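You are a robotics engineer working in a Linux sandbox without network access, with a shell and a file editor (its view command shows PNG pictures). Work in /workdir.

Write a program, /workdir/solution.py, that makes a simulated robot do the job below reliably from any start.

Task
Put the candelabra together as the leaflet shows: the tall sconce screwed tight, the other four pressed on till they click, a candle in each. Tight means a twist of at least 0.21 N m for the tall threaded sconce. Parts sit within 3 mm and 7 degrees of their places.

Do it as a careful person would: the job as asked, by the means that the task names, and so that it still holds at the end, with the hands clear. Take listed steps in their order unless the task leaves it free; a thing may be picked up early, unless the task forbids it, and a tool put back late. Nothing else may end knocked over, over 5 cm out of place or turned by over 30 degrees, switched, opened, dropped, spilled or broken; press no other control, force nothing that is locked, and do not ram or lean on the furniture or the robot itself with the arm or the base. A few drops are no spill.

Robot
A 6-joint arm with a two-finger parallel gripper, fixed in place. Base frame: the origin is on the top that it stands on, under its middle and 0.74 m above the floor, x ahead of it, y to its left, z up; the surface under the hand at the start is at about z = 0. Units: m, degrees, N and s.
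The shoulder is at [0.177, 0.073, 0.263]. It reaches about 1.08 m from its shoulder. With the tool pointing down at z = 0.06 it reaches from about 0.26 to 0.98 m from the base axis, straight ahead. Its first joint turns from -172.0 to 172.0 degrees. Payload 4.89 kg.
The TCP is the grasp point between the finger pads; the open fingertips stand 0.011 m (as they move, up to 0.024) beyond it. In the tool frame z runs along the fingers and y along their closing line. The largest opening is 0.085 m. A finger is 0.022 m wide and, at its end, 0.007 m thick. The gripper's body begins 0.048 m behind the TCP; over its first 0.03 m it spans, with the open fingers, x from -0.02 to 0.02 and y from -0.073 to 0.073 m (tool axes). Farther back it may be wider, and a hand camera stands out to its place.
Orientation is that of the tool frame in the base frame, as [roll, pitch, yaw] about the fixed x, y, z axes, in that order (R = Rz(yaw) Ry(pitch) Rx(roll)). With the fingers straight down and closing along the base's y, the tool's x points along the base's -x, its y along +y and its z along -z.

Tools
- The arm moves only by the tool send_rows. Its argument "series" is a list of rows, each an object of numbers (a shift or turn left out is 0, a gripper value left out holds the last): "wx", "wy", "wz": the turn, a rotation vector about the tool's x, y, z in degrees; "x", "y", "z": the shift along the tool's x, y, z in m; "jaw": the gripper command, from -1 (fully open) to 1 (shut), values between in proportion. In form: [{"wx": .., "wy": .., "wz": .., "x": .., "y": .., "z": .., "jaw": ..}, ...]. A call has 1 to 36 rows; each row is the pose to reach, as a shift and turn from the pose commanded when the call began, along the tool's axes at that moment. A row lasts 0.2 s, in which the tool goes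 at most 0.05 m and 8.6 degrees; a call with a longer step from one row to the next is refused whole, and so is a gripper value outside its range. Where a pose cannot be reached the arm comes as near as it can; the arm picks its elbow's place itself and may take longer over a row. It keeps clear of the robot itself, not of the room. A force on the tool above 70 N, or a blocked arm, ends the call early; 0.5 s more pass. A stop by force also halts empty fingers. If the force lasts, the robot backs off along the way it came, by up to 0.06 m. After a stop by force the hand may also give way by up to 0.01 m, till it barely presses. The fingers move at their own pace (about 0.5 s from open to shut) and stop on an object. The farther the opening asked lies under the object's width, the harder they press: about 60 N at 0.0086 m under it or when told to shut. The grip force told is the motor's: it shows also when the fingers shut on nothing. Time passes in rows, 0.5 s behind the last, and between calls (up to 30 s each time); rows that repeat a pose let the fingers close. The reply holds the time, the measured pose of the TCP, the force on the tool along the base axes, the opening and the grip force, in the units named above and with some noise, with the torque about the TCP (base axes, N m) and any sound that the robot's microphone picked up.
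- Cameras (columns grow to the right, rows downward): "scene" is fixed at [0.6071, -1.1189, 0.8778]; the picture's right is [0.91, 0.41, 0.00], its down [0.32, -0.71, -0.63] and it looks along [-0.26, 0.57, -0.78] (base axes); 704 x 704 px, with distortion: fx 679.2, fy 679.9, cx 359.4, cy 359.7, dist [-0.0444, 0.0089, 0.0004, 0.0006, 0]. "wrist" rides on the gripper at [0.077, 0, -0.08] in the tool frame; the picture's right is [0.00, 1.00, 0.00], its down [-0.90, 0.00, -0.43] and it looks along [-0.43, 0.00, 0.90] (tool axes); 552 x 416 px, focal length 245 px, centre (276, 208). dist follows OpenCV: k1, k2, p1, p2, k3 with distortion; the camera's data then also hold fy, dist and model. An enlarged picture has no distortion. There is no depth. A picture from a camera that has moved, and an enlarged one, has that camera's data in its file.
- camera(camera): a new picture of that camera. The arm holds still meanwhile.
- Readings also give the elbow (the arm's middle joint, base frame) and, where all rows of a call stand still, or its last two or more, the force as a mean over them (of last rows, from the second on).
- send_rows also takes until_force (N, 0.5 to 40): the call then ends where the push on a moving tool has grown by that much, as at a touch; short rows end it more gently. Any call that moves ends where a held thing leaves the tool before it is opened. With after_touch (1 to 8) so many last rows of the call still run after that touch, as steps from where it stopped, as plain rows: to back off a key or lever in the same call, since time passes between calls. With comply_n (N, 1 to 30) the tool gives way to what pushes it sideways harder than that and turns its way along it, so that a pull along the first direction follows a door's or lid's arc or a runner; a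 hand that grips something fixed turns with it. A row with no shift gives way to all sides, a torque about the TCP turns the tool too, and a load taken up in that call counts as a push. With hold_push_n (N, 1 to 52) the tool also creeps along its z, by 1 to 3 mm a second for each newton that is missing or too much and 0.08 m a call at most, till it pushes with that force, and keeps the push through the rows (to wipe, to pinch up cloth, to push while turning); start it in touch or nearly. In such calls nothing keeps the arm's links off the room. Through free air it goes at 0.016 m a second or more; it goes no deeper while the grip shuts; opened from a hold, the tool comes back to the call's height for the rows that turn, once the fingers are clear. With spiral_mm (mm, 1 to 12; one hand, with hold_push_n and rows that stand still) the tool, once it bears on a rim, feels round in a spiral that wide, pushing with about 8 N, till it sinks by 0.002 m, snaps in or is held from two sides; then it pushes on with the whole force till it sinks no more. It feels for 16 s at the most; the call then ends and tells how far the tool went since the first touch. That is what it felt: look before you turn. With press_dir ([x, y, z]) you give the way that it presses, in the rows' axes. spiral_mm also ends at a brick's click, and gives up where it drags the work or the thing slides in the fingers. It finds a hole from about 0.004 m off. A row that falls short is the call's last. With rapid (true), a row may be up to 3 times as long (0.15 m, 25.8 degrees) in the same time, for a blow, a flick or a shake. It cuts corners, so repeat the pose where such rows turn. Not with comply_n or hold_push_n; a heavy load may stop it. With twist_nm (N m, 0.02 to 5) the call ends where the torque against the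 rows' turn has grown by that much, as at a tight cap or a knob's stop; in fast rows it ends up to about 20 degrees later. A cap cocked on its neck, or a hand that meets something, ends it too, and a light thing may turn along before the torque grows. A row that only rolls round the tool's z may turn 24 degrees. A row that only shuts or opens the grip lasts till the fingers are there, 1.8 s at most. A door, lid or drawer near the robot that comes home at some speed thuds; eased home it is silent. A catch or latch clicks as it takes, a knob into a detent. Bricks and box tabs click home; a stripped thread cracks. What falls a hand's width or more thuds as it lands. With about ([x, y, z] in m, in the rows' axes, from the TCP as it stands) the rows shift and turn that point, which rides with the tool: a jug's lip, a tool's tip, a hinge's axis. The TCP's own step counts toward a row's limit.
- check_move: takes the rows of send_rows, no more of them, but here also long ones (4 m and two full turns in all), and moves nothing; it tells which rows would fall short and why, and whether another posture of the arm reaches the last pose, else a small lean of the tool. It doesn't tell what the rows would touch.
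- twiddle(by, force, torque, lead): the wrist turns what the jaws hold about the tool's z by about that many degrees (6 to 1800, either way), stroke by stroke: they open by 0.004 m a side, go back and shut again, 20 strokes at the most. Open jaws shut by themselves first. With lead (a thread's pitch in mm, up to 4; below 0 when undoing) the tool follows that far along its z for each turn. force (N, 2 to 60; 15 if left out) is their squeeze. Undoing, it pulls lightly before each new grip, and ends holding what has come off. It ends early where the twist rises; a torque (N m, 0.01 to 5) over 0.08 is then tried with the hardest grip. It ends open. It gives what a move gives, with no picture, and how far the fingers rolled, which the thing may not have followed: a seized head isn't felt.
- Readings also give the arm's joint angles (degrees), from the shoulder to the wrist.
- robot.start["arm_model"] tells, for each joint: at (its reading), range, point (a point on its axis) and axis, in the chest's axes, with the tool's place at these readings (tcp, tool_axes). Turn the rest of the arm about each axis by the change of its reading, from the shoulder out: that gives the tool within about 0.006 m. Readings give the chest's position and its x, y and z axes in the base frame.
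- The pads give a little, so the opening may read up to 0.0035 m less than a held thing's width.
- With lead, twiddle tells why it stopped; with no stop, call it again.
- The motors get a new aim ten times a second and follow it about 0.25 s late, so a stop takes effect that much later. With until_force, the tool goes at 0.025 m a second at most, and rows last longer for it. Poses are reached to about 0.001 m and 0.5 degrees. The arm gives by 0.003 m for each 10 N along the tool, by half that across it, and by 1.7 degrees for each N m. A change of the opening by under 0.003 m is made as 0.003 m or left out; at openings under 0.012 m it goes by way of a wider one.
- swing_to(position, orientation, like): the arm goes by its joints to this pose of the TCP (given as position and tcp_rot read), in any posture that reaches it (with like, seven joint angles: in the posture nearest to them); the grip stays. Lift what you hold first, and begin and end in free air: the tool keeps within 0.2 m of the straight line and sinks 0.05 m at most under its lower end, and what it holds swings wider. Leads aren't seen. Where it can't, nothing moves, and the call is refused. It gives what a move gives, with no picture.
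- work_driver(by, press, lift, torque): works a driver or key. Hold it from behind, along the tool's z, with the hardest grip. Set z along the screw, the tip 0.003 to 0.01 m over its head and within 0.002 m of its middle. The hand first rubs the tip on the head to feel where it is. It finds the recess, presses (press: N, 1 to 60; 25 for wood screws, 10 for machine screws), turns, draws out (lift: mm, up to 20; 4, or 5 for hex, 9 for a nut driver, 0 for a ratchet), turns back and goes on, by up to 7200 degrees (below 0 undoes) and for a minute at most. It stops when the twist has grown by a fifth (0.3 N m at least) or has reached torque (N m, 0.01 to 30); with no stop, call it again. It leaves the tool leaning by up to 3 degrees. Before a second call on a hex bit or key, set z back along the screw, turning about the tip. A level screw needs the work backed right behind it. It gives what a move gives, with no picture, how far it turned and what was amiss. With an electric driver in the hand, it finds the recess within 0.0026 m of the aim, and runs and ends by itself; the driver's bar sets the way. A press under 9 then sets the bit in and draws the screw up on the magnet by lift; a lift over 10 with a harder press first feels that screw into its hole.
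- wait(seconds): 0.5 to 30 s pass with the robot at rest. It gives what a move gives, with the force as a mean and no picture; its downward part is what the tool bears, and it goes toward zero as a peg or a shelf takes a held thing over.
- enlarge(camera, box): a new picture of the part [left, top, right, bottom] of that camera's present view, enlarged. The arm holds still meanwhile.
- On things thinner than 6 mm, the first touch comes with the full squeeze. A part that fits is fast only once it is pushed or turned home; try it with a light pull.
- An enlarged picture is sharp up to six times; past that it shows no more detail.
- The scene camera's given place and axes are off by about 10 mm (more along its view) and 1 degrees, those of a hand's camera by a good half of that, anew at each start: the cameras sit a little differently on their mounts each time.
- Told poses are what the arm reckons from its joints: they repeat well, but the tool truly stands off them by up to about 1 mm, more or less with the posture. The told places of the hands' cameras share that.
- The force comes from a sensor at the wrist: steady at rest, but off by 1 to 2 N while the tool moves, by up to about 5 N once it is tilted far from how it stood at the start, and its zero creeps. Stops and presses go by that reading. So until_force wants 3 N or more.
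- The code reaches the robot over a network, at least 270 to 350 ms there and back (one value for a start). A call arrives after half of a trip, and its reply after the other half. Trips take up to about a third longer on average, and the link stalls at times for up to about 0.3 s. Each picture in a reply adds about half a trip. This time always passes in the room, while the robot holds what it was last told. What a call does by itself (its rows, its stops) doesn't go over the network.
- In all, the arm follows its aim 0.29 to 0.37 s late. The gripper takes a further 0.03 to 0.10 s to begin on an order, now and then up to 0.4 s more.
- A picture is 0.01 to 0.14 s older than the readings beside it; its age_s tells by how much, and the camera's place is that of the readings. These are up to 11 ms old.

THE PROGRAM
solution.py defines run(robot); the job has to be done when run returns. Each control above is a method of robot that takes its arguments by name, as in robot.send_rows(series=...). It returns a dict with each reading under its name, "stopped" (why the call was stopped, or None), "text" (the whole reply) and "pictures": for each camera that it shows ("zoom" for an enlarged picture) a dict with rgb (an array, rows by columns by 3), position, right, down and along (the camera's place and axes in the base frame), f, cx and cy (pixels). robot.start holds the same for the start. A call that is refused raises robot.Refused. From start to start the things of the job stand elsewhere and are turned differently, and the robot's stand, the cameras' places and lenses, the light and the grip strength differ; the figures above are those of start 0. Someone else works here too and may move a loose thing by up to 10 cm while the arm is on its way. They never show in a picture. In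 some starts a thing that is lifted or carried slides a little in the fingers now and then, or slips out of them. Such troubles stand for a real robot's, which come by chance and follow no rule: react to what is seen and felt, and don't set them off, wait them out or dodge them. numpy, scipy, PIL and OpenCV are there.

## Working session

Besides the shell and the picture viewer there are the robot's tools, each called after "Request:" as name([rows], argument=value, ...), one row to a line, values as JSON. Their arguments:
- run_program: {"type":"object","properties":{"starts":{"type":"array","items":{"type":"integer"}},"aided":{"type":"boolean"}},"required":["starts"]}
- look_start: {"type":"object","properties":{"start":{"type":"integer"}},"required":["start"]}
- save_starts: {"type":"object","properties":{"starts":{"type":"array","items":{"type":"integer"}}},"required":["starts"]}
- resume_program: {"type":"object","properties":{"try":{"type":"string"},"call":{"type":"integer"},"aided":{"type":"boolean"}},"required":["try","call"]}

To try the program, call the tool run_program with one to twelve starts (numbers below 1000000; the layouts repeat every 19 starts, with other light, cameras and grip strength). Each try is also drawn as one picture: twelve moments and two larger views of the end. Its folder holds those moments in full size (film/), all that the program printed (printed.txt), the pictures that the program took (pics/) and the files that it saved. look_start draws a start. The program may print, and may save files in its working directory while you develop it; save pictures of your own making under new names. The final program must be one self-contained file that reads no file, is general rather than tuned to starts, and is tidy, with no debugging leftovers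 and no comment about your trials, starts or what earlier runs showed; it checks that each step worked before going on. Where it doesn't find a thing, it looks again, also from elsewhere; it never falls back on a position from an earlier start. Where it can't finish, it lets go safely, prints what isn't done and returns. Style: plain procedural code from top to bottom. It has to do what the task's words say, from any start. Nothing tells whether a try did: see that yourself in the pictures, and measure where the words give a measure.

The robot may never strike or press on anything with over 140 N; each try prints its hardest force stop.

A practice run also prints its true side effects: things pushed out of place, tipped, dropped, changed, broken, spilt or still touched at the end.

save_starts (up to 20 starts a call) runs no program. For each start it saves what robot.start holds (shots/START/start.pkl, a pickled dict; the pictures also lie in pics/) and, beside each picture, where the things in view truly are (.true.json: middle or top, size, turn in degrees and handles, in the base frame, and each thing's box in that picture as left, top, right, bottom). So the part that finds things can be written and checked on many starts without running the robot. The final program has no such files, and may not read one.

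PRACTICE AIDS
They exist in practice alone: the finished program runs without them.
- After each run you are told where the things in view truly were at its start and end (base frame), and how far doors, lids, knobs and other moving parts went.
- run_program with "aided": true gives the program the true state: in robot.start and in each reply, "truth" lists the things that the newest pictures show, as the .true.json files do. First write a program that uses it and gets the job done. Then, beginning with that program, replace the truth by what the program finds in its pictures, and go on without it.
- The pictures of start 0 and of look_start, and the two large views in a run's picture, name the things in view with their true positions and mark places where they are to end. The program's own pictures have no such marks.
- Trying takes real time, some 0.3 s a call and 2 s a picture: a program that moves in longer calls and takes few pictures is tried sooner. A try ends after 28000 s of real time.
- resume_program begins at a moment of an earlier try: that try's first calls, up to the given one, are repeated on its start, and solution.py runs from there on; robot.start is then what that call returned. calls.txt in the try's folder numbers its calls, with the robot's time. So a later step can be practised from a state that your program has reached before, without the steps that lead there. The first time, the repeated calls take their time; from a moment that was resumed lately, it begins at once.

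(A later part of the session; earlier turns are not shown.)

Request:
run_program(starts=[84,85,86,87,88,89,90,91,92,93,94,95])

```text
start 84: the program ran to its end; ended at 1177 s after 455 calls; force stops 0; side effects: none; picture: runs/044_start84/film.png
truly, at the start (base frame, m): iron candelabra foot middle [0.313, -0.535, 0.069], turned 7.0 degrees; long cross arm middle [0.191, -0.782, 0.018], turned -102.0 degrees; short red candle middle [0.38, -0.335, 0.068], turned 90.0 degrees; short red candle middle [0.38, -0.275, 0.068], turned 90.0 degrees; short cross arm middle [0.22, -0.315, 0.018], turned 90.0 degrees; short red candle middle [0.38, -0.215, 0.068], turned 90.0 degrees; short red candle middle [0.315, -0.305, 0.068], turned 90.0 degrees; oak spacer bead middle [0.312, -0.693, 0.025], turned -58.0 degrees; short red candle middle [0.315, -0.245, 0.068], turned 90.0 degrees; drip sconce middle [0.31, -0.872, 0.026], turned 114.0 degrees; drip sconce middle [0.311, -0.794, 0.026], turned -142.0 degrees; drip sconce middle [0.562, -0.805, 0.017], turned -48.0 degrees; drip sconce middle [0.389, -0.678, 0.026], turned 90.0 degrees; tall threaded sconce middle [0.411, -0.378, 0.024], turned 172.0 degrees; candelabra leaflet middle [0.02, -0.603, 0.133], turned 91.0 degrees; blue felt board middle [0.295, -0.55, 0.018], turned 90.0 degrees
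truly, at the end (base frame, m): iron candelabra foot middle [0.313, -0.535, 0.069], turned 6.0 degrees; long cross arm middle [0.313, -0.535, 0.073], turned -174.0 degrees; short red candle middle [0.423, -0.523, 0.142], turned 82.0 degrees; short red candle middle [0.305, -0.459, 0.184], turned 66.0 degrees; short cross arm middle [0.313, -0.535, 0.115], turned 96.0 degrees; short red candle middle [0.313, -0.535, 0.193], turned 71.0 degrees; short red candle middle [0.204, -0.548, 0.142], turned 67.0 degrees; oak spacer bead middle [0.313, -0.535, 0.091], turned -54.0 degrees; short red candle middle [0.322, -0.611, 0.184], turned 81.0 degrees; drip sconce middle [0.204, -0.548, 0.092], turned 98.0 degrees; drip sconce middle [0.305, -0.459, 0.133], turned -131.0 degrees; drip sconce middle [0.423, -0.523, 0.092], turned 44.0 degrees; drip sconce middle [0.321, -0.61, 0.134], turned 82.0 degrees; tall threaded sconce middle [0.313, -0.535, 0.138], turned 56.0 degrees; blue felt board middle [0.295, -0.55, 0.018], turned 90.0 degrees; candelabra leaflet middle [0.02, -0.603, 0.133], turned 91.0 degrees
Trying again: the fingers did not close on the long arm as they should.
The candelabra is put together.
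time 1177 calls 455 cpu 68 None

start 85: the program ran to its end; ended at 1610 s after 612 calls; force stops 0; side effects: none; picture: runs/044_start85/film.png
truly, at the start (base frame, m): iron candelabra foot middle [0.393, -0.571, 0.069], turned -115.0 degrees; long cross arm middle [0.215, -0.77, 0.018], turned 90.0 degrees; short red candle middle [0.38, -0.335, 0.068], turned 90.0 degrees; short red candle middle [0.38, -0.275, 0.068], turned 90.0 degrees; short cross arm middle [0.22, -0.315, 0.018], turned 90.0 degrees; short red candle middle [0.38, -0.215, 0.068], turned 90.0 degrees; short red candle middle [0.315, -0.305, 0.068], turned 90.0 degrees; oak spacer bead middle [0.327, -0.729, 0.025], turned 11.0 degrees; short red candle middle [0.315, -0.245, 0.068], turned 90.0 degrees; drip sconce middle [0.305, -0.835, 0.026], turned 90.0 degrees; drip sconce middle [0.435, -0.865, 0.017], turned 141.0 degrees; drip sconce middle [0.38, -0.795, 0.026], turned 90.0 degrees; drip sconce middle [0.451, -0.748, 0.017], turned 119.0 degrees; tall threaded sconce middle [0.237, -0.182, 0.024], turned 42.0 degrees; blue felt board middle [0.295, -0.55, 0.018], turned 90.0 degrees
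truly, at the end (base frame, m): iron candelabra foot middle [0.5, -0.499, 0.06], turned -105.0 degrees; long cross arm middle [0.5, -0.499, 0.064], turned 75.0 degrees; short red candle middle [0.529, -0.394, 0.133], turned 105.0 degrees; short red candle middle [0.471, -0.606, 0.133], turned 90.0 degrees; short cross arm middle [0.5, -0.5, 0.106], turned 165.0 degrees; short red candle middle [0.5, -0.5, 0.184], turned 83.0 degrees; short red candle middle [0.573, -0.52, 0.175], turned 104.0 degrees; oak spacer bead middle [0.5, -0.499, 0.082], turned 107.0 degrees; short red candle middle [0.427, -0.48, 0.175], turned 66.0 degrees; drip sconce middle [0.529, -0.393, 0.083], turned 121.0 degrees; drip sconce middle [0.472, -0.605, 0.083], turned 150.0 degrees; drip sconce middle [0.427, -0.48, 0.125], turned 107.0 degrees; drip sconce middle [0.573, -0.52, 0.125], turned 137.0 degrees; tall threaded sconce middle [0.5, -0.499, 0.129], turned -69.0 degrees; blue felt board middle [0.295, -0.55, 0.018], turned 90.0 degrees
Trying again: the long arm does not go onto its seat.
Trying again: the bead slipped out of the fingers.
Trying again: the fingers did not close on the drip sconce as they should.
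The candelabra is put together.
time 1610 calls 612 cpu 104 None

start 86: the program ran to its end; ended at 1265 s after 489 calls; force stops 0; side effects: none; picture: runs/044_start86/film.png
truly, at the start (base frame, m): iron candelabra foot middle [0.336, -0.53, 0.069], turned 108.0 degrees; long cross arm middle [0.215, -0.77, 0.018], turned 90.0 degrees; short red candle middle [0.38, -0.335, 0.068], turned 90.0 degrees; short red candle middle [0.38, -0.275, 0.068], turned 90.0 degrees; short cross arm middle [0.22, -0.315, 0.018], turned 90.0 degrees; short red candle middle [0.38, -0.215, 0.068], turned 90.0 degrees; short red candle middle [0.315, -0.305, 0.068], turned 90.0 degrees; oak spacer bead middle [0.317, -0.695, 0.025], turned -161.0 degrees; short red candle middle [0.315, -0.245, 0.068], turned 90.0 degrees; drip sconce middle [0.308, -0.812, 0.026], turned 9.0 degrees; drip sconce middle [0.502, -0.898, 0.017], turned -120.0 degrees; drip sconce middle [0.433, -0.826, 0.017], turned 177.0 degrees; drip sconce middle [0.414, -0.708, 0.026], turned 67.0 degrees; tall threaded sconce middle [0.372, -0.391, 0.024], turned -121.0 degrees; candelabra leaflet middle [0.016, -0.542, 0.133], turned 91.0 degrees; blue felt board middle [0.295, -0.55, 0.018], turned 90.0 degrees
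truly, at the end (base frame, m): iron candelabra foot middle [0.336, -0.53, 0.069], turned 108.0 degrees; long cross arm middle [0.336, -0.531, 0.073], turned 17.0 degrees; short red candle middle [0.441, -0.498, 0.142], turned 93.0 degrees; short red candle middle [0.313, -0.458, 0.184], turned 78.0 degrees; short cross arm middle [0.336, -0.53, 0.115], turned 108.0 degrees; short red candle middle [0.336, -0.53, 0.193], turned 80.0 degrees; short red candle middle [0.231, -0.564, 0.142], turned 79.0 degrees; oak spacer bead middle [0.335, -0.531, 0.091], turned -160.0 degrees; short red candle middle [0.36, -0.603, 0.184], turned 80.0 degrees; drip sconce middle [0.313, -0.458, 0.134], turned 15.0 degrees; drip sconce middle [0.441, -0.498, 0.092], turned 30.0 degrees; drip sconce middle [0.231, -0.564, 0.092], turned 159.0 degrees; drip sconce middle [0.359, -0.602, 0.133], turned 62.0 degrees; tall threaded sconce middle [0.336, -0.53, 0.138], turned -45.0 degrees; blue felt board middle [0.295, -0.55, 0.018], turned 90.0 degrees; candelabra leaflet middle [0.016, -0.542, 0.133], turned 91.0 degrees
Trying again: the short arm slipped out of the fingers.
Trying again: the tall sconce slipped out of the fingers.
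The candelabra is put together.
time 1264 calls 489 cpu 75 None

start 87: the program ran to its end; ended at 1253 s after 480 calls; force stops 0; side effects: none; picture: runs/044_start87/film.png
truly, at the start (base frame, m): iron candelabra foot middle [0.301, -0.537, 0.069], turned 0.0 degrees; long cross arm middle [0.104, -0.851, 0.018], turned -113.0 degrees; short red candle middle [0.28, -0.335, 0.068], turned 90.0 degrees; short red candle middle [0.28, -0.275, 0.068], turned 90.0 degrees; short cross arm middle [0.12, -0.315, 0.018], turned 90.0 degrees; short red candle middle [0.28, -0.215, 0.068], turned 90.0 degrees; short red candle middle [0.215, -0.305, 0.068], turned 90.0 degrees; oak spacer bead middle [0.2, -0.75, 0.025], turned 90.0 degrees; short red candle middle [0.215, -0.245, 0.068], turned 90.0 degrees; drip sconce middle [0.205, -0.835, 0.026], turned 90.0 degrees; drip sconce middle [0.301, -0.868, 0.026], turned 126.0 degrees; drip sconce middle [0.345, -0.78, 0.017], turned 128.0 degrees; drip sconce middle [0.196, -0.691, 0.026], turned 89.0 degrees; tall threaded sconce middle [0.18, -0.635, 0.024], turned -41.0 degrees; blue felt board middle [0.195, -0.55, 0.018], turned 90.0 degrees; candelabra leaflet middle [-0.081, -0.49, 0.133], turned 92.0 degrees
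truly, at the end (base frame, m): iron candelabra foot middle [0.4, -0.54, 0.06], turned 15.0 degrees; long cross arm middle [0.4, -0.54, 0.064], turned -165.0 degrees; short red candle middle [0.507, -0.512, 0.133], turned 105.0 degrees; short red candle middle [0.294, -0.568, 0.133], turned 90.0 degrees; short cross arm middle [0.401, -0.54, 0.106], turned -76.0 degrees; short red candle middle [0.42, -0.613, 0.175], turned 89.0 degrees; short red candle middle [0.381, -0.467, 0.175], turned 105.0 degrees; oak spacer bead middle [0.4, -0.539, 0.082], turned 109.0 degrees; short red candle middle [0.4, -0.539, 0.184], turned 150.0 degrees; drip sconce middle [0.507, -0.512, 0.083], turned 117.0 degrees; drip sconce middle [0.294, -0.568, 0.083], turned 135.0 degrees; drip sconce middle [0.419, -0.613, 0.125], turned 147.0 degrees; drip sconce middle [0.382, -0.466, 0.125], turned 110.0 degrees; tall threaded sconce middle [0.4, -0.54, 0.129], turned -147.0 degrees; blue felt board middle [0.195, -0.55, 0.018], turned 90.0 degrees
The candelabra is put together.
time 1253 calls 480 cpu 96 None

start 88: the program ran to its end; ended at 1183 s after 454 calls; force stops 0; side effects: none; picture: runs/044_start88/film.png
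truly, at the start (base frame, m): iron candelabra foot middle [0.32, -0.55, 0.069], turned 90.0 degrees; long cross arm middle [0.177, -0.805, 0.018], turned 89.0 degrees; short red candle middle [0.38, -0.335, 0.068], turned 90.0 degrees; short red candle middle [0.38, -0.275, 0.068], turned 90.0 degrees; short cross arm middle [0.166, -0.279, 0.017], turned -7.0 degrees; short red candle middle [0.38, -0.215, 0.068], turned 90.0 degrees; short red candle middle [0.315, -0.305, 0.068], turned 90.0 degrees; oak spacer bead middle [0.33, -0.746, 0.025], turned -155.0 degrees; short red candle middle [0.315, -0.245, 0.068], turned 90.0 degrees; drip sconce middle [0.329, -0.871, 0.026], turned 88.0 degrees; drip sconce middle [0.496, -0.891, 0.017], turned -78.0 degrees; drip sconce middle [0.412, -0.784, 0.026], turned 61.0 degrees; drip sconce middle [0.4, -0.667, 0.026], turned 7.0 degrees; tall threaded sconce middle [0.353, -0.408, 0.024], turned 96.0 degrees; candelabra leaflet middle [0.025, -0.581, 0.133], turned 90.0 degrees; blue felt board middle [0.295, -0.55, 0.018], turned 90.0 degrees
truly, at the end (base frame, m): iron candelabra foot middle [0.32, -0.55, 0.069], turned 90.0 degrees; long cross arm middle [0.32, -0.551, 0.073], turned 0.0 degrees; short red candle middle [0.21, -0.551, 0.142], turned 60.0 degrees; short red candle middle [0.32, -0.475, 0.184], turned 76.0 degrees; short cross arm middle [0.32, -0.551, 0.115], turned 90.0 degrees; short red candle middle [0.32, -0.55, 0.193], turned 72.0 degrees; short red candle middle [0.43, -0.55, 0.142], turned 91.0 degrees; oak spacer bead middle [0.321, -0.55, 0.091], turned -157.0 degrees; short red candle middle [0.321, -0.626, 0.184], turned 77.0 degrees; drip sconce middle [0.43, -0.55, 0.092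], turned 92.0 degrees; drip sconce middle [0.21, -0.551, 0.092], turned 2.0 degrees; drip sconce middle [0.32, -0.475, 0.134], turned 59.0 degrees; drip sconce middle [0.32, -0.627, 0.134], turned -1.0 degrees; tall threaded sconce middle [0.32, -0.55, 0.138], turned 100.0 degrees; blue felt board middle [0.295, -0.55, 0.018], turned 90.0 degrees; candelabra leaflet middle [0.025, -0.581, 0.133], turned 90.0 degrees
The candelabra is put together.
time 1182 calls 454 cpu 68 None

start 89: the program ran to its end; ended at 1666 s after 605 calls; force stops 0; side effects: none; picture: runs/044_start89/film.png
truly, at the start (base frame, m): iron candelabra foot middle [0.365, -0.402, 0.069], turned 151.0 degrees; long cross arm middle [0.162, -0.71, 0.018], turned 80.0 degrees; short red candle middle [0.33, -0.235, 0.068], turned 90.0 degrees; short red candle middle [0.33, -0.175, 0.068], turned 90.0 degrees; short cross arm middle [0.17, -0.215, 0.018], turned 90.0 degrees; short red candle middle [0.33, -0.115, 0.068], turned 90.0 degrees; short red candle middle [0.265, -0.205, 0.068], turned 90.0 degrees; oak spacer bead middle [0.25, -0.65, 0.025], turned 90.0 degrees; short red candle middle [0.265, -0.145, 0.068], turned 90.0 degrees; drip sconce middle [0.252, -0.777, 0.026], turned -39.0 degrees; drip sconce middle [0.35, -0.79, 0.026], turned 41.0 degrees; drip sconce middle [0.396, -0.686, 0.017], turned 48.0 degrees; drip sconce middle [0.338, -0.568, 0.026], turned -70.0 degrees; tall threaded sconce middle [0.213, -0.165, 0.024], turned -55.0 degrees; candelabra leaflet middle [-0.005, -0.434, 0.133], turned 87.0 degrees; blue felt board middle [0.245, -0.45, 0.018], turned 90.0 degrees
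truly, at the end (base frame, m): iron candelabra foot middle [0.461, -0.4, 0.06], turned 180.0 degrees; long cross arm middle [0.462, -0.4, 0.064], turned 180.0 degrees; short red candle middle [0.351, -0.399, 0.133], turned 84.0 degrees; short red candle middle [0.572, -0.4, 0.133], turned 87.0 degrees; short cross arm middle [0.461, -0.4, 0.106], turned 90.0 degrees; short red candle middle [0.461, -0.4, 0.184], turned 86.0 degrees; short red candle middle [0.461, -0.476, 0.175], turned 105.0 degrees; oak spacer bead middle [0.462, -0.4, 0.082], turned 113.0 degrees; short red candle middle [0.461, -0.324, 0.175], turned 95.0 degrees; drip sconce middle [0.572, -0.4, 0.083], turned 0.0 degrees; drip sconce middle [0.461, -0.324, 0.125], turned 61.0 degrees; drip sconce middle [0.352, -0.4, 0.083], turned 71.0 degrees; drip sconce middle [0.461, -0.476, 0.125], turned -134.0 degrees; tall threaded sconce middle [0.461, -0.4, 0.129], turned 169.0 degrees; blue felt board middle [0.245, -0.45, 0.018], turned 90.0 degrees
Trying again: the drip sconce slipped out of the fingers.
Trying again: the drip sconce slipped out of the fingers.
The candelabra is put together.
time 1665 calls 605 cpu 171 None

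start 90: the program ran to its end; ended at 1392 s after 525 calls; force stops 0; side effects: none; picture: runs/044_start90/film.png
truly, at the start (base frame, m): iron candelabra foot middle [0.342, -0.573, 0.069], turned 153.0 degrees; long cross arm middle [0.196, -0.81, 0.018], turned 86.0 degrees; short red candle middle [0.38, -0.335, 0.068], turned 90.0 degrees; short red candle middle [0.38, -0.275, 0.068], turned 90.0 degrees; short cross arm middle [0.22, -0.315, 0.018], turned 90.0 degrees; short red candle middle [0.38, -0.215, 0.068], turned 90.0 degrees; short red candle middle [0.315, -0.305, 0.068], turned 90.0 degrees; oak spacer bead middle [0.3, -0.75, 0.025], turned 90.0 degrees; short red candle middle [0.315, -0.245, 0.068], turned 90.0 degrees; drip sconce middle [0.308, -0.867, 0.026], turned 118.0 degrees; drip sconce middle [0.489, -0.864, 0.017], turned -173.0 degrees; drip sconce middle [0.506, -0.776, 0.017], turned -106.0 degrees; drip sconce middle [0.361, -0.737, 0.026], turned -178.0 degrees; tall threaded sconce middle [0.39, -0.421, 0.024], turned -31.0 degrees; blue felt board middle [0.295, -0.55, 0.018], turned 90.0 degrees; candelabra leaflet middle [0.017, -0.489, 0.133], turned 88.0 degrees
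truly, at the end (base frame, m): iron candelabra foot middle [0.32, -0.56, 0.069], turned -166.0 degrees; long cross arm middle [0.319, -0.56, 0.073], turned 15.0 degrees; short red candle middle [0.426, -0.532, 0.142], turned 90.0 degrees; short red candle middle [0.3, -0.487, 0.184], turned 74.0 degrees; short cross arm middle [0.32, -0.56, 0.115], turned 105.0 degrees; short red candle middle [0.32, -0.56, 0.193], turned 61.0 degrees; short red candle middle [0.213, -0.589, 0.142], turned 76.0 degrees; oak spacer bead middle [0.319, -0.56, 0.091], turned 92.0 degrees; short red candle middle [0.339, -0.634, 0.184], turned 72.0 degrees; drip sconce middle [0.3, -0.487, 0.134], turned 123.0 degrees; drip sconce middle [0.213, -0.589, 0.092], turned -44.0 degrees; drip sconce middle [0.425, -0.532, 0.092], turned 124.0 degrees; drip sconce middle [0.339, -0.634, 0.134], turned -166.0 degrees; tall threaded sconce middle [0.32, -0.56, 0.138], turned -106.0 degrees; blue felt board middle [0.295, -0.55, 0.018], turned 90.0 degrees; candelabra leaflet middle [0.017, -0.489, 0.133], turned 88.0 degrees
Trying again: the drip sconce slipped out of the fingers.
Trying again: the fingers did not close on the drip sconce as they should.
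The candelabra is put together.
time 1392 calls 525 cpu 85 None

start 91: the program ran to its end; ended at 1263 s after 470 calls; force stops 0; side effects: none; picture: runs/044_start91/film.png
truly, at the start (base frame, m): iron candelabra foot middle [0.621, 0.176, 0.069], turned -140.0 degrees; long cross arm middle [0.35, 0.076, 0.018], turned -137.0 degrees; short red candle middle [0.81, 0.273, 0.068], turned 45.0 degrees; short red candle middle [0.852, 0.315, 0.068], turned 45.0 degrees; short cross arm middle [0.71, 0.4, 0.018], turned 45.0 degrees; short red candle middle [0.894, 0.357, 0.068], turned 45.0 degrees; short red candle middle [0.785, 0.34, 0.068], turned 45.0 degrees; oak spacer bead middle [0.621, -0.055, 0.016], turned 118.0 degrees; short red candle middle [0.827, 0.382, 0.068], turned 45.0 degrees; drip sconce middle [0.449, -0.143, 0.026], turned -125.0 degrees; drip sconce middle [0.358, -0.066, 0.026], turned -138.0 degrees; drip sconce middle [0.506, -0.084, 0.026], turned -87.0 degrees; drip sconce middle [0.527, 0.079, 0.026], turned -33.0 degrees; tall threaded sconce middle [0.78, 0.396, 0.024], turned 23.0 degrees
truly, at the end (base frame, m): iron candelabra foot middle [0.78, 0.061, 0.06], turned -105.0 degrees; long cross arm middle [0.779, 0.06, 0.064], turned 165.0 degrees; short red candle middle [0.673, 0.089, 0.133], turned 30.0 degrees; short red candle middle [0.886, 0.031, 0.133], turned 30.0 degrees; short cross arm middle [0.779, 0.06, 0.106], turned 75.0 degrees; short red candle middle [0.799, 0.133, 0.175], turned -30.0 degrees; short red candle middle [0.76, -0.013, 0.175], turned 15.0 degrees; oak spacer bead middle [0.779, 0.06, 0.082], turned 131.0 degrees; short red candle middle [0.78, 0.06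, 0.184], turned 17.0 degrees; drip sconce middle [0.885, 0.031, 0.083], turned -94.0 degrees; drip sconce middle [0.673, 0.089, 0.083], turned -92.0 degrees; drip sconce middle [0.759, -0.013, 0.125], turned -72.0 degrees; drip sconce middle [0.799, 0.134, 0.125], turned -32.0 degrees; tall threaded sconce middle [0.78, 0.061, 0.129], turned -31.0 degrees; blue felt board middle [0.597, 0.181, 0.018], turned 45.0 degrees
The candelabra is put together.
time 1262 calls 470 cpu 87 None

start 92: the program ran to its end; ended at 1229 s after 486 calls; force stops 0; side effects: none; picture: runs/044_start92/film.png
truly, at the start (base frame, m): iron candelabra foot middle [0.43, -0.538, 0.068], turned -106.0 degrees; long cross arm middle [0.212, -0.774, 0.018], turned 90.0 degrees; short red candle middle [0.38, -0.34, 0.068], turned 90.0 degrees; short red candle middle [0.38, -0.28, 0.068], turned 90.0 degrees; short cross arm middle [0.22, -0.319, 0.018], turned 90.0 degrees; short red candle middle [0.381, -0.22, 0.068], turned 90.0 degrees; short red candle middle [0.315, -0.309, 0.068], turned 90.0 degrees; oak spacer bead middle [0.304, -0.687, 0.025], turned 68.0 degrees; short red candle middle [0.315, -0.249, 0.068], turned 90.0 degrees; drip sconce middle [0.298, -0.823, 0.026], turned -134.0 degrees; drip sconce middle [0.377, -0.88, 0.026], turned 90.0 degrees; drip sconce middle [0.432, -0.789, 0.019], turned 38.0 degrees; drip sconce middle [0.378, -0.72, 0.026], turned 90.0 degrees; tall threaded sconce middle [0.452, -0.343, 0.015], turned 7.0 degrees
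truly, at the end (base frame, m): iron candelabra foot middle [0.499, -0.56, 0.06], turned -90.0 degrees; long cross arm middle [0.499, -0.56, 0.064], turned 180.0 degrees; short red candle middle [0.389, -0.56, 0.133], turned 75.0 degrees; short red candle middle [0.609, -0.561, 0.133], turned 89.0 degrees; short cross arm middle [0.499, -0.56, 0.106], turned 90.0 degrees; short red candle middle [0.499, -0.636, 0.175], turned 74.0 degrees; short red candle middle [0.499, -0.484, 0.175], turned 105.0 degrees; oak spacer bead middle [0.5, -0.56, 0.082], turned 81.0 degrees; short red candle middle [0.5, -0.56, 0.184], turned 91.0 degrees; drip sconce middle [0.609, -0.561, 0.083], turned -85.0 degrees; drip sconce middle [0.389, -0.56, 0.083], turned 136.0 degrees; drip sconce middle [0.499, -0.484, 0.125], turned 160.0 degrees; drip sconce middle [0.499, -0.636, 0.125], turned 106.0 degrees; tall threaded sconce middle [0.499, -0.56, 0.129], turned -89.0 degrees; blue felt board middle [0.294, -0.554, 0.018], turned 90.0 degrees
Trying again: the drip sconce slipped out of the fingers.
The candelabra is put together.
time 1229 calls 486 cpu 73 None

start 93: the program ran to its end; ended at 1320 s after 493 calls; force stops 0; side effects: none; picture: runs/044_start93/film.png
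truly, at the start (base frame, m): iron candelabra foot middle [0.328, -0.506, 0.069], turned 102.0 degrees; long cross arm middle [0.165, -0.77, 0.018], turned 90.0 degrees; short red candle middle [0.33, -0.335, 0.068], turned 90.0 degrees; short red candle middle [0.33, -0.275, 0.068], turned 90.0 degrees; short cross arm middle [0.17, -0.315, 0.018], turned 90.0 degrees; short red candle middle [0.33, -0.215, 0.068], turned 90.0 degrees; short red candle middle [0.265, -0.305, 0.068], turned 90.0 degrees; oak spacer bead middle [0.356, -0.693, 0.025], turned 41.0 degrees; short red candle middle [0.265, -0.245, 0.068], turned 90.0 degrees; drip sconce middle [0.252, -0.881, 0.026], turned 164.0 degrees; drip sconce middle [0.358, -0.88, 0.026], turned -103.0 degrees; drip sconce middle [0.278, -0.793, 0.026], turned -68.0 degrees; drip sconce middle [0.273, -0.687, 0.026], turned -157.0 degrees; tall threaded sconce middle [0.216, -0.236, 0.024], turned -27.0 degrees; blue felt board middle [0.245, -0.55, 0.018], turned 90.0 degrees
truly, at the end (base frame, m): iron candelabra foot middle [0.46, -0.499, 0.06], turned 103.0 degrees; long cross arm middle [0.46, -0.499, 0.065], turned -168.0 degrees; short red candle middle [0.352, -0.522, 0.133], turned 88.0 degrees; short red candle middle [0.568, -0.476, 0.133], turned 101.0 degrees; short cross arm middle [0.461, -0.499, 0.106], turned 102.0 degrees; short red candle middle [0.477, -0.574, 0.175], turned 87.0 degrees; short red candle middle [0.444, -0.425, 0.175], turned 102.0 degrees; oak spacer bead middle [0.461, -0.499, 0.082], turned 58.0 degrees; short red candle middle [0.46, -0.499, 0.184], turned 110.0 degrees; drip sconce middle [0.353, -0.523, 0.083], turned 178.0 degrees; drip sconce middle [0.568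, -0.476, 0.083], turned -79.0 degrees; drip sconce middle [0.444, -0.425, 0.125], turned -34.0 degrees; drip sconce middle [0.477, -0.573, 0.125], turned -140.0 degrees; tall threaded sconce middle [0.46, -0.499, 0.129], turned -111.0 degrees
Trying again: the fingers did not close on the bead as they should.
The candelabra is put together.
time 1320 calls 493 cpu 75 None

start 94: the program ran to its end; ended at 1206 s after 469 calls; force stops 0; side effects: none; picture: runs/044_start94/film.png
truly, at the start (base frame, m): iron candelabra foot middle [0.41, -0.62, 0.069], turned 91.0 degrees; long cross arm middle [0.171, -0.833, 0.018], turned -89.0 degrees; short red candle middle [0.38, -0.335, 0.068], turned 90.0 degrees; short red candle middle [0.38, -0.275, 0.068], turned 90.0 degrees; short cross arm middle [0.22, -0.315, 0.018], turned 90.0 degrees; short red candle middle [0.38, -0.215, 0.068], turned 90.0 degrees; short red candle middle [0.315, -0.305, 0.068], turned 90.0 degrees; oak spacer bead middle [0.3, -0.75, 0.025], turned 90.0 degrees; short red candle middle [0.315, -0.245, 0.068], turned 90.0 degrees; drip sconce middle [0.302, -0.855, 0.026], turned 144.0 degrees; drip sconce middle [0.38, -0.875, 0.026], turned 90.0 degrees; drip sconce middle [0.38, -0.795, 0.026], turned 90.0 degrees; drip sconce middle [0.522, -0.752, 0.017], turned 56.0 degrees; tall threaded sconce middle [0.417, -0.411, 0.024], turned 169.0 degrees
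truly, at the end (base frame, m): iron candelabra foot middle [0.34, -0.579, 0.069], turned 75.0 degrees; long cross arm middle [0.339, -0.58, 0.073], turned 165.0 degrees; short red candle middle [0.233, -0.552, 0.142], turned 60.0 degrees; short red candle middle [0.359, -0.507, 0.184], turned 76.0 degrees; short cross arm middle [0.339, -0.58, 0.115], turned 75.0 degrees; short red candle middle [0.34, -0.579, 0.193], turned 67.0 degrees; short red candle middle [0.445, -0.608, 0.142], turned 90.0 degrees; oak spacer bead middle [0.34, -0.579, 0.091], turned 101.0 degrees; short red candle middle [0.321, -0.653, 0.184], turned 75.0 degrees; drip sconce middle [0.446, -0.608, 0.092], turned 165.0 degrees; drip sconce middle [0.233, -0.551, 0.092], turned 88.0 degrees; drip sconce middle [0.32, -0.653, 0.134], turned 89.0 degrees; drip sconce middle [0.359, -0.506, 0.134], turned 60.0 degrees; tall threaded sconce middle [0.34, -0.579, 0.138], turned -25.0 degrees; blue felt board middle [0.295, -0.55, 0.018], turned 90.0 degrees; candelabra leaflet middle [0.035, -0.616, 0.133], turned 92.0 degrees
The candelabra is put together.
time 1206 calls 469 cpu 70 None

start 95: the program ran to its end; ended at 1172 s after 447 calls; force stops 0; side effects: none; picture: runs/044_start95/film.png
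truly, at the start (base frame, m): iron candelabra foot middle [0.365, -0.601, 0.069], turned 89.0 degrees; long cross arm middle [0.186, -0.827, 0.018], turned 105.0 degrees; short red candle middle [0.38, -0.335, 0.068], turned 90.0 degrees; short red candle middle [0.38, -0.275, 0.068], turned 90.0 degrees; short cross arm middle [0.22, -0.315, 0.018], turned 90.0 degrees; short red candle middle [0.38, -0.215, 0.068], turned 90.0 degrees; short red candle middle [0.315, -0.305, 0.068], turned 90.0 degrees; oak spacer bead middle [0.3, -0.75, 0.025], turned 90.0 degrees; short red candle middle [0.315, -0.245, 0.068], turned 90.0 degrees; drip sconce middle [0.305, -0.835, 0.026], turned 90.0 degrees; drip sconce middle [0.412, -0.857, 0.026], turned 12.0 degrees; drip sconce middle [0.38, -0.795, 0.026], turned 90.0 degrees; drip sconce middle [0.53, -0.757, 0.017], turned 161.0 degrees; tall threaded sconce middle [0.482, -0.486, 0.015], turned 151.0 degrees; blue felt board middle [0.295, -0.55, 0.018], turned 90.0 degrees; candelabra leaflet middle [0.02, -0.634, 0.133], turned 91.0 degrees
truly, at the end (base frame, m): iron candelabra foot middle [0.32, -0.56, 0.069], turned 60.0 degrees; long cross arm middle [0.32, -0.56, 0.073], turned 150.0 degrees; short red candle middle [0.224, -0.505, 0.142], turned 59.0 degrees; short red candle middle [0.358, -0.495, 0.184], turned 74.0 degrees; short cross arm middle [0.32, -0.56, 0.115], turned 60.0 degrees; short red candle middle [0.321, -0.56, 0.193], turned 67.0 degrees; short red candle middle [0.415, -0.615, 0.142], turned 90.0 degrees; oak spacer bead middle [0.321, -0.56, 0.091], turned 91.0 degrees; short red candle middle [0.282, -0.626, 0.184], turned 75.0 degrees; drip sconce middle [0.358, -0.494,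 0.134], turned 105.0 degrees; drip sconce middle [0.224, -0.505, 0.092], turned 14.0 degrees; drip sconce middle [0.282, -0.626, 0.134], turned 77.0 degrees; drip sconce middle [0.415, -0.615, 0.092], turned 157.0 degrees; tall threaded sconce middle [0.32, -0.56, 0.138], turned 6.0 degrees; blue felt board middle [0.295, -0.55, 0.018], turned 90.0 degrees; candelabra leaflet middle [0.02, -0.634, 0.133], turned 91.0 degrees
The candelabra is put together.
time 1172 calls 447 cpu 67 None
```

```bash
cd /workdir; python3 tmp/sm.py 044_start85 044_start93 | cut -c1-210 | head -60
```

```text
== 044_start85

   2 [34] 90s place foot at [ 500. -500.   60.] tilt 0.0 yaw 75.0 m0.00 s0.00 False
   5 [66] 171s place foot at [ 500.  -499.7   60.3] tilt 0.0 yaw -104.8 m0.00 s0.00 TrueCP 1 @ 66, 171 s | 
   11 [84] 219s lower long arm at [ 500.1 -500.6   68.6] tilt 0.0 yaw -105.0 m0.00 s0.00 [0.7 3.9 0.2]
   12 [89] 231s lower long arm at [ 500.5 -499.8   90.1] tilt 0.1 yaw -104.9 m0.00 s0.00 [ 0.5 25.4  0.1]
   13 [91] 236s lower long arm at [ 500.3 -500.    68.4] tilt 0.0 yaw -104.9 m0.00 s0.00 [0.2 3.7 0.1]
   14 [95] 249s lower long arm at [ 499.8 -500.8   68.2] tilt 0.0 yaw -104.9 m0.00 s0.00 [0.9 3.5 0.1]
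   15 [99] 261s lower long arm at [ 500.4 -500.4   68.3] tilt 0.0 yaw -105.0 m0.00 s0.00 [0.6 3.6 0.2]
   16 [103] 271s lower long arm at [ 499.9 -499.6  102.2] tilt 0.0 yaw -104.9 m0.00 s0.00 [ 0.4 37.5  0.1]
   17 [105] 277s lower long arm at [ 499.7 -499.8   68. ] tilt 0.2 yaw -104.5 m0.00 s0.00 [0.4 3.3 0.3]
   18 [110] 289s lower long arm at [ 500.5 -500.   113.8] tilt 0.3 yaw -105.0 m0.00 s0.00 [ 0.4 49.1  0.3]
   19 [112] 295s lower long arm at [ 500.3 -500.3   68.1] tilt 0.2 yaw -105.0 m0.00 s0.00 [0.4 3.4 0.2]
   20 [116] 305s lower long arm at [ 499.3 -499.8  116.9] tilt 0.4 yaw -105.0 m0.00 s0.00 [ 0.7 52.2  0.4]
   21 [120] 313s lower long arm at [ 499.7 -499.7  109.3] tilt 0.3 yaw -105.0 m0.00 s0.00 [ 0.4 44.6  0.3]
   22 [122] 319s lower long arm at [ 499.7 -499.8   68.1] tilt 0.2 yaw -105.0 m0.00 s0.00 [0.4 3.4 0.2]
   23 [126] 329s lower long arm at [ 500.2 -500.7  116.6] tilt 0.3 yaw -104.7 m0.00 s0.00 [ 0.8 51.9  0.3]
   26 [157] 408s place foot at [ 499.9 -499.7   60.2] tilt 0.0 yaw -105.2 m0.00 s0.00 True
   27 [163] 423s locate long arm at [ 578.7 -160.9    7.9] tilt 2.1 yaw -75.2 m0.77 s1.00 2CP 2 @ 179, 463 s | 
  !!  193  496.0 send n10   -> p[ 471.5 -559.   192.4] r[-179.6   -0.3 -168. ] f[ 0.2 -0.1  0.2] t[0.02, 0.02, 0.01] w0.0 g43 thud stopped in row 8: the held thing left the tool; the commanded pose is
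   39 [214] 548s locate bead at [ 611.3 -625.9   16. ] tilt 0.2 yaw 0.5 m0.67 s1.00 20CP 3 @ 231, 588 s | CP 4 @ 254, 648 s | 
   55 [260] 662s locate tall sconce at [ 238.8 -184.1   24. ] tilt 89.9 yaw -38.1 m0.87 s1.00 2
   60 [281] 733s locate tall sconce at [ 238.8 -184.    24. ] tilt 90.2 yaw -31.9 m0.86 s1.00 2
   63 [301] 792s locate tall sconce at [ 520.1 -139.2   21.2] tilt 0.0 yaw 1.7 m0.74 s1.00 20CP 5 @ 337, 991 s | CP 6 @ 386, 1115 s | CP 7 @ 411, 1173 s | CP 8 @ 455, 1277 s | CP 9 @ 482, 1341 s | CP 10 @ 504, 
== 044_start93

   2 [38] 107s place foot at [ 460. -500.   60.] tilt 0.0 yaw 15.0 m0.00 s0.00 False
   5 [67] 192s place foot at [ 460.1 -500.1   60.3] tilt 0.0 yaw 14.8 m0.00 s0.00 TrueCP 1 @ 67, 192 s | 
   11 [85] 241s lower long arm at [ 460.7 -500.3   98.1] tilt 0.1 yaw 14.8 m0.00 s0.00 [ 0.6 33.3  0.1]CP 2 @ 90, 253 s | 
   19 [122] 330s locate bead at [ 311.9 -627.3   24.9] tilt 0.5 yaw -0.4 m0.82 s1.00 2CP 3 @ 139, 370 s | CP 4 @ 162, 429 s | 
   35 [166] 436s locate tall sconce at [ 217.5 -232.9   22.9] tilt 89.6 yaw -132.6 m0.83 s1.00 2
   38 [185] 488s locate tall sconce at [ 197.7 -480.1   23.5] tilt 90.1 yaw 166.6 m0.80 s1.00 2
   41 [199] 525s locate tall sconce at [ 199.7 -479.8   30.1] tilt 0.1 yaw -1.0 m0.81 s1.00 2CP 5 @ 236, 731 s | CP 6 @ 262, 799 s | CP 7 @ 291, 869 s | CP 8 @ 335, 974 s | CP 9 @ 363, 1040 s | CP 10 @ 384, 108
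```

```bash
cd /workdir && timeout 500 python3 tmp/p1.py 0 2 13 | cut -c1-300
```

```text
0 18s foot moves 61 to [ 320. -560.    9.]; t0 l0 w12+8; foot stays; tall  aside(t37 l52 w29+8 ->0 1.0s); drip  aside(t7 l7 w28+8 ->0 0.7s)
2 6s foot moves 30 to [640. 180.   9.]; t0 l0 w12+8; foot stays; long  aside(t7 l7 w24+8 ->0 0.8s); tall  aside(t30 l60 w29+8 ->0 0.6s); candl t7 l7 w21+8
13 67s foot moves 96 to [ 460. -400.    0.]; t0 l0 w12+8; foot stays; short aside(t15 l15 w24+8 ->0 1.1s); candl aside(t23 l22 w21+8 ->0 13.1s); candl aside(t15 l15 w21+8 ->0 13.3s); candl aside(t7 l7 w21+8 ->0 11.9s); candl aside(t7 l7 w21+8 ->0 13.0s); tall  aside(t38 l90 w42+8 ->90 6.6s); tall  a
```

```bash
cd /workdir && awk '/^# 5 /,/^# 14 /' runs/044_start85/trace.txt | cut -c1-235; echo ...; awk '/^# 27 /,/^## checkpoint 2/' runs/044_start85/trace.txt | grep "^#" | cut -c1-200; echo; grep -h " lower " runs/04[134]*/trace.txt | python3 -c "
import sys,re,collections,numpy as np
d=collections.defaultdict(list)
for l in sys.stdin:
    m=re.search(r'lower (.*?) at .*s0.00 \[(.*?)\]',l); v=[float(x) for x in m[2].split()]
    if v[1]<12: d[m[1]].append(v[1])
for k,v in d.items(): print(k,len(v),np.sort(v)[:3],np.median(v),np.sort(v)[-14:])
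"
```

```text
# 5 [66] 171s place foot at [ 500.  -499.7   60.3] tilt 0.0 yaw -104.8 m0.00 s0.00 True
## checkpoint 1 after call 66, 171 s, cpu 25
  67  176.8 send n11   -> p[ 196.6 -674.4  280.8] r[179.7  15.  100. ] f[ 0.4  0.2 -0.7] t[-0.04, 0.06, -0.04] w19.6 g0  
  69  181.2 send n14   -> p[ 187.9 -770.7  296.7] r[ 179.9    0.1 -180. ] f[-0.2  0.6  0.5] t[-0.1, -0.03, 0.01] w19.6 g0  
# 6 [70] 181s locate long arm at [ 214.7 -770.2   18.8] tilt 1.0 yaw -90.0 m0.76 s0.98 2
# 7 [70] 181s rested long arm at [ 215.3 -770.5   17.5] tilt 0.0 yaw -90.0 m0.00 s0.00 1.3
  71  185.3 send n1  jaw0.25 -> p[ 187.6 -770.7  296.5] r[179.9   0.  179.9] f[-0.3  0.7  0.4] t[-0.15, -0.04, 0.01] w31.6 g0  
  72  189.3 send n15   -> p[ 215.  -771.2  110.4] r[179.9   0.   89.9] f[0.  0.3 0.5] t[-0.06, -0.01, 0.01] w31.6 g0  
# 8 [73] 189s second long arm at [ 214.3 -770.2   17.5] tilt 0.1 yaw -90.0 m0.70 s0.87 [-1.   0.3 -0. ]
  74  191.4 send n3   -> p[ 213.8 -769.9  110.6] r[179.9   0.   90. ] f[0.  0.  0.7] t[0.0, 0.0, 0.0] w31.6 g0  
  75  195.9 send n17 {'until_force': 6}  -> p[ 214.  -770.3   35. ] r[179.9   0.   90. ] f[-0.2  0.2  0.5] t[-0.04, -0.05, 0.01] w31.6 g0  
  76  197.3 send n1  jaw1.00 -> p[ 214.  -770.3   35. ] r[179.9   0.   90. ] f[-0.5  0.4  0.8] t[-0.21, -0.05, 0.01] w24.1 g56  
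  77  201.7 send n17 {'until_force': 9}  -> p[ 214.1 -770.4  109.5] r[179.9   0.   90. ] f[-0.3  0.1 -1.7] t[-0.02, -0.04, 0.0] w24.1 g56  
  78  205.4 send n13   -> p[ 499.8 -499.7  206.1] r[180.    0.   75.2] f[-1.  -0.4 -1.5] t[0.06, -0.16, -0.01] w24.1 g57  
# 9 [79] 205s second foot at [ 500.1 -500.    60.2] tilt 0.0 yaw -104.8 m0.77 s0.38 [ 0.1 -0.2 -0. ]
# 10 [80] 205s grasp long arm at [ 500.  -499.7  189.1] tilt 0.0 yaw -104.9 m0.79 s0.63 0.79 0.81 [ 0.1 -0.2  0.5]
  81  208.1 send n3   -> p[ 499.7 -500.   205.7] r[180.    0.   75.2] f[-1.  -0.5 -1.6] t[0.05, -0.15, -0.01] w24.1 g55  
  82  211.6 send n12 {'until_force': 4}  -> p[ 499.7 -500.4  153.7] r[179.9   0.   75.2] f[-0.4  0.4 -1.2] t[-0.07, -0.05, 0.01] w24.1 g55  
  83  216.0 send n18 {'until_force': 4}  -> p[ 499.9 -500.6   85.6] r[179.9   0.   75.2] f[0.3 0.  1.6] t[-0.02, 0.0, 0.0] w24.1 g55  stopped in row 18: the force on the tool changed by as much as was ask
  84  218.7 send n8 {'press_dir': [0.0, -0.0, 1.0], 'hold_push_n': 5, 'comply_n': 2}  -> p[ 499.9 -500.6   85.6] r[180.    0.   75.1] f[-0.5  0.5  3.1] t[-0.05, -0.03, -0.01] w24.1 g56  
# 11 [84] 219s lower long arm at [ 500.1 -500.6   68.6] tilt 0.0 yaw -105.0 m0.00 s0.00 [0.7 3.9 0.2]
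  85  222.7 send n15 {'until_force': 12}  -> p[ 499.6 -500.8  148.2] r[179.9   0.   75.2] f[ 0.   0.1 -1.6] t[-0.03, -0.01, -0.02] w24.1 g56  
  86  224.3 send n3   -> p[ 500.6 -499.1  148.8] r[180.    0.   75.2] f[-0.3  0.2 -1.7] t[-0.03, -0.06, -0.01] w24.1 g56  
  87  225.9 send n3   -> p[ 500.6 -499.1  149.3] r[180.    0.   75.2] f[-0.3 -0.1 -2.1] t[0.01, -0.06, -0.01] w24.1 g56  
  88  228.7 send n17 {'until_force': 4}  -> p[ 500.3 -499.8  115.4] r[180.    0.   75.1] f[-0.2 -0.6 -1.1] t[-0.07, 0.0, 0.0] w24.1 g55  stopped in row 10: the force on the tool changed by as much as was ask
  89  231.3 send n8 {'press_dir': [-0.0, 0.0, 1.0], 'hold_push_n': 5, 'comply_n': 2}  -> p[ 500.3 -499.8  107.1] r[179.9   0.   75.2] f[-0.5 -0.8 -0.9] t[-0.07, 0.0, 0.0] w24.1 g55  
# 12 [89] 231s lower long arm at [ 500.5 -499.8   90.1] tilt 0.1 yaw -104.9 m0.00 s0.00 [ 0.5 25.4  0.1]
  90  233.7 send n8 {'until_force': 4}  -> p[ 500.1 -500.    85.4] r[180.    0.   75.2] f[-0.6 -0.6  0.7] t[0.01, -0.12, 0.01] w24.1 g56  stopped in row 8: the force on the tool changed by as much as was aske
  91  236.3 send n8 {'press_dir': [0.0, -0.0, 1.0], 'hold_push_n': 5, 'comply_n': 2}  -> p[ 500.1 -500.    85.4] r[180.    0.   75.2] f[-0.8  0.4  2.9] t[-0.06, -0.03, 0.02] w24.1 g56  
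# 13 [91] 236s lower long arm at [ 500.3 -500.    68.4] tilt 0.0 yaw -104.9 m0.00 s0.00 [0.2 3.7 0.1]
  92  240.3 send n15 {'until_force': 12}  -> p[ 499.9 -499.7  147.9] r[179.9   0.   75.2] f[ 0.   0.4 -2.4] t[-0.06, 0.0, -0.01] w24.1 g56  
  93  241.9 send n3   -> p[ 499.1 -500.8  149.4] r[179.9   0.   75.2] f[-0.2 -0.2 -2.2] t[0.03, -0.02, -0.01] w24.1 g56  
  94  246.2 send n17 {'until_force': 4}  -> p[ 499.6 -500.7   85.2] r[180.    0.   75.2] f[ 0.1 -0.3  1.4] t[0.02, 0.0, 0.01] w24.1 g56  stopped in row 17: the force on the tool changed by as much as was ask
  95  248.8 send n8 {'press_dir': [0.0, -0.0, 1.0], 'hold_push_n': 5, 'comply_n': 2}  -> p[ 499.6 -500.8   85.2] r[180.    0.   75.2] f[-0.1 -0.   3.3] t[-0.05, 0.06, 0.01] w24.1 g56  
# 14 [95] 249s lower long arm at [ 499.8 -500.8   68.2] tilt 0.0 yaw -104.9 m0.00 s0.00 [0.9 3.5 0.1]
...
# 27 [163] 423s locate long arm at [ 578.7 -160.9    7.9] tilt 2.1 yaw -75.2 m0.77 s1.00 2
# 28 [163] 423s rested long arm at [ 579.1 -160.8    8.5] tilt 0.0 yaw -75.2 m0.00 s0.00 -0.6
# 29 [166] 429s second long arm at [ 579.7 -160.6    8.5] tilt 0.1 yaw -75.2 m0.74 s0.89 [ 0.7  0.2 -0. ]
# 30 [172] 444s second foot at [ 500.  -499.7   60.2] tilt 0.0 yaw -105.2 m0.81 s0.37 [ 0.  -0.1 -0. ]
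# 31 [173] 444s grasp long arm at [ 499.8 -499.7  188.4] tilt 0.1 yaw -105.2 m0.76 s0.68 0.76 0.76 [-0.   0.1 -0.3]
# 32 [176] 456s lower long arm at [ 500.1 -500.    64. ] tilt 0.2 yaw -105.2 m0.00 s0.00 [ 0.3 -0.6  0.2]
# 33 [179] 463s second long arm at [ 500.  -499.9   64.4] tilt 0.7 yaw -105.1 m0.67 s0.81 [ 0.   0.1 -0.3]
# 34 [179] 463s seated long arm at [ 500.  -499.9   64.4] tilt 0.7 yaw -105.1 m0.00 s0.00 [ 0.3 -0.3  0.7]
## checkpoint 2 after call 179, 463 s, cpu 35

long arm 41 [-1.2 -1.2 -1.1] -0.3 [-0.  -0.   0.2  0.2  0.3  0.4  0.6  3.3  3.4  3.4  3.5  3.6  3.7  3.9]
bead 36 [-1.6 -1.3 -1.2] -0.7 [-0.5 -0.5 -0.4 -0.4 -0.4 -0.3 -0.3 -0.2 -0.2 -0.2 -0.   0.2  3.9  5.2]
short arm 34 [-1.  -0.8 -0.2] 0.45 [0.6 0.6 0.7 0.7 0.7 0.7 0.8 0.8 0.8 0.8 0.9 1.1 1.3 2.1]
tall sconce 34 [5.  5.  5.1] 5.45 [5.6 5.6 5.6 5.6 5.6 5.8 5.8 5.8 5.9 5.9 5.9 6.  6.  6.1]
drip sconce 136 [0.5 0.5 0.5] 1.3 [1.8 1.8 1.8 1.8 1.8 1.9 1.9 1.9 1.9 1.9 2.  2.  2.6 3. ]
candle 170 [-0.6 -0.6 -0.6] 0.5 [1.2 1.2 1.2 1.3 1.3 1.3 1.3 1.3 1.3 1.3 1.3 1.3 1.4 2.6]
```

```bash
cd /workdir && python3 tmp/nv.py 044_start85 3 520 10 24 31; grep -n "^# 2[3-6] " runs/044_start85/trace.txt | cut -c1-200; grep -H " lower bead" runs/04[134]*/trace.txt | awk -F'[][]' '{split($6,a," "); if (a[2]>2 && a[2]<12) print}' | cut -c1-170
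```

```text
121:# 23 [126] 329s lower long arm at [ 500.2 -500.7  116.6] tilt 0.3 yaw -104.7 m0.00 s0.00 [ 0.8 51.9  0.3]
126:# 24 [132] 339s grasp long arm at [ 509.7 -440.5  381. ] tilt 0.2 yaw -100.0 m0.79 s0.68 0.79 0.80 [-0.2  0.2 -3. ]
143:# 25 [157] 408s foot foot at [ 499.9 -499.7   60.2] tilt 0.0 yaw -105.2 m0.68 s0.56 [ 8.5 -2.9 -5.6]
144:# 26 [157] 408s place foot at [ 499.9 -499.7   60.2] tilt 0.0 yaw -105.2 m0.00 s0.00 True
runs/043_start75/trace.txt:# 23 [131] 354s lower bead at [ 499.8 -559.9   85.7] tilt 0.2 yaw -150.0 m0.00 s0.00 [0.2 3.9 0.2]
runs/044_start90/trace.txt:# 20 [107] 286s lower bead at [ 319.2 -560.    96.7] tilt 0.2 yaw -59.9 m0.00 s0.00 [0.2 5.2 0.2]
```

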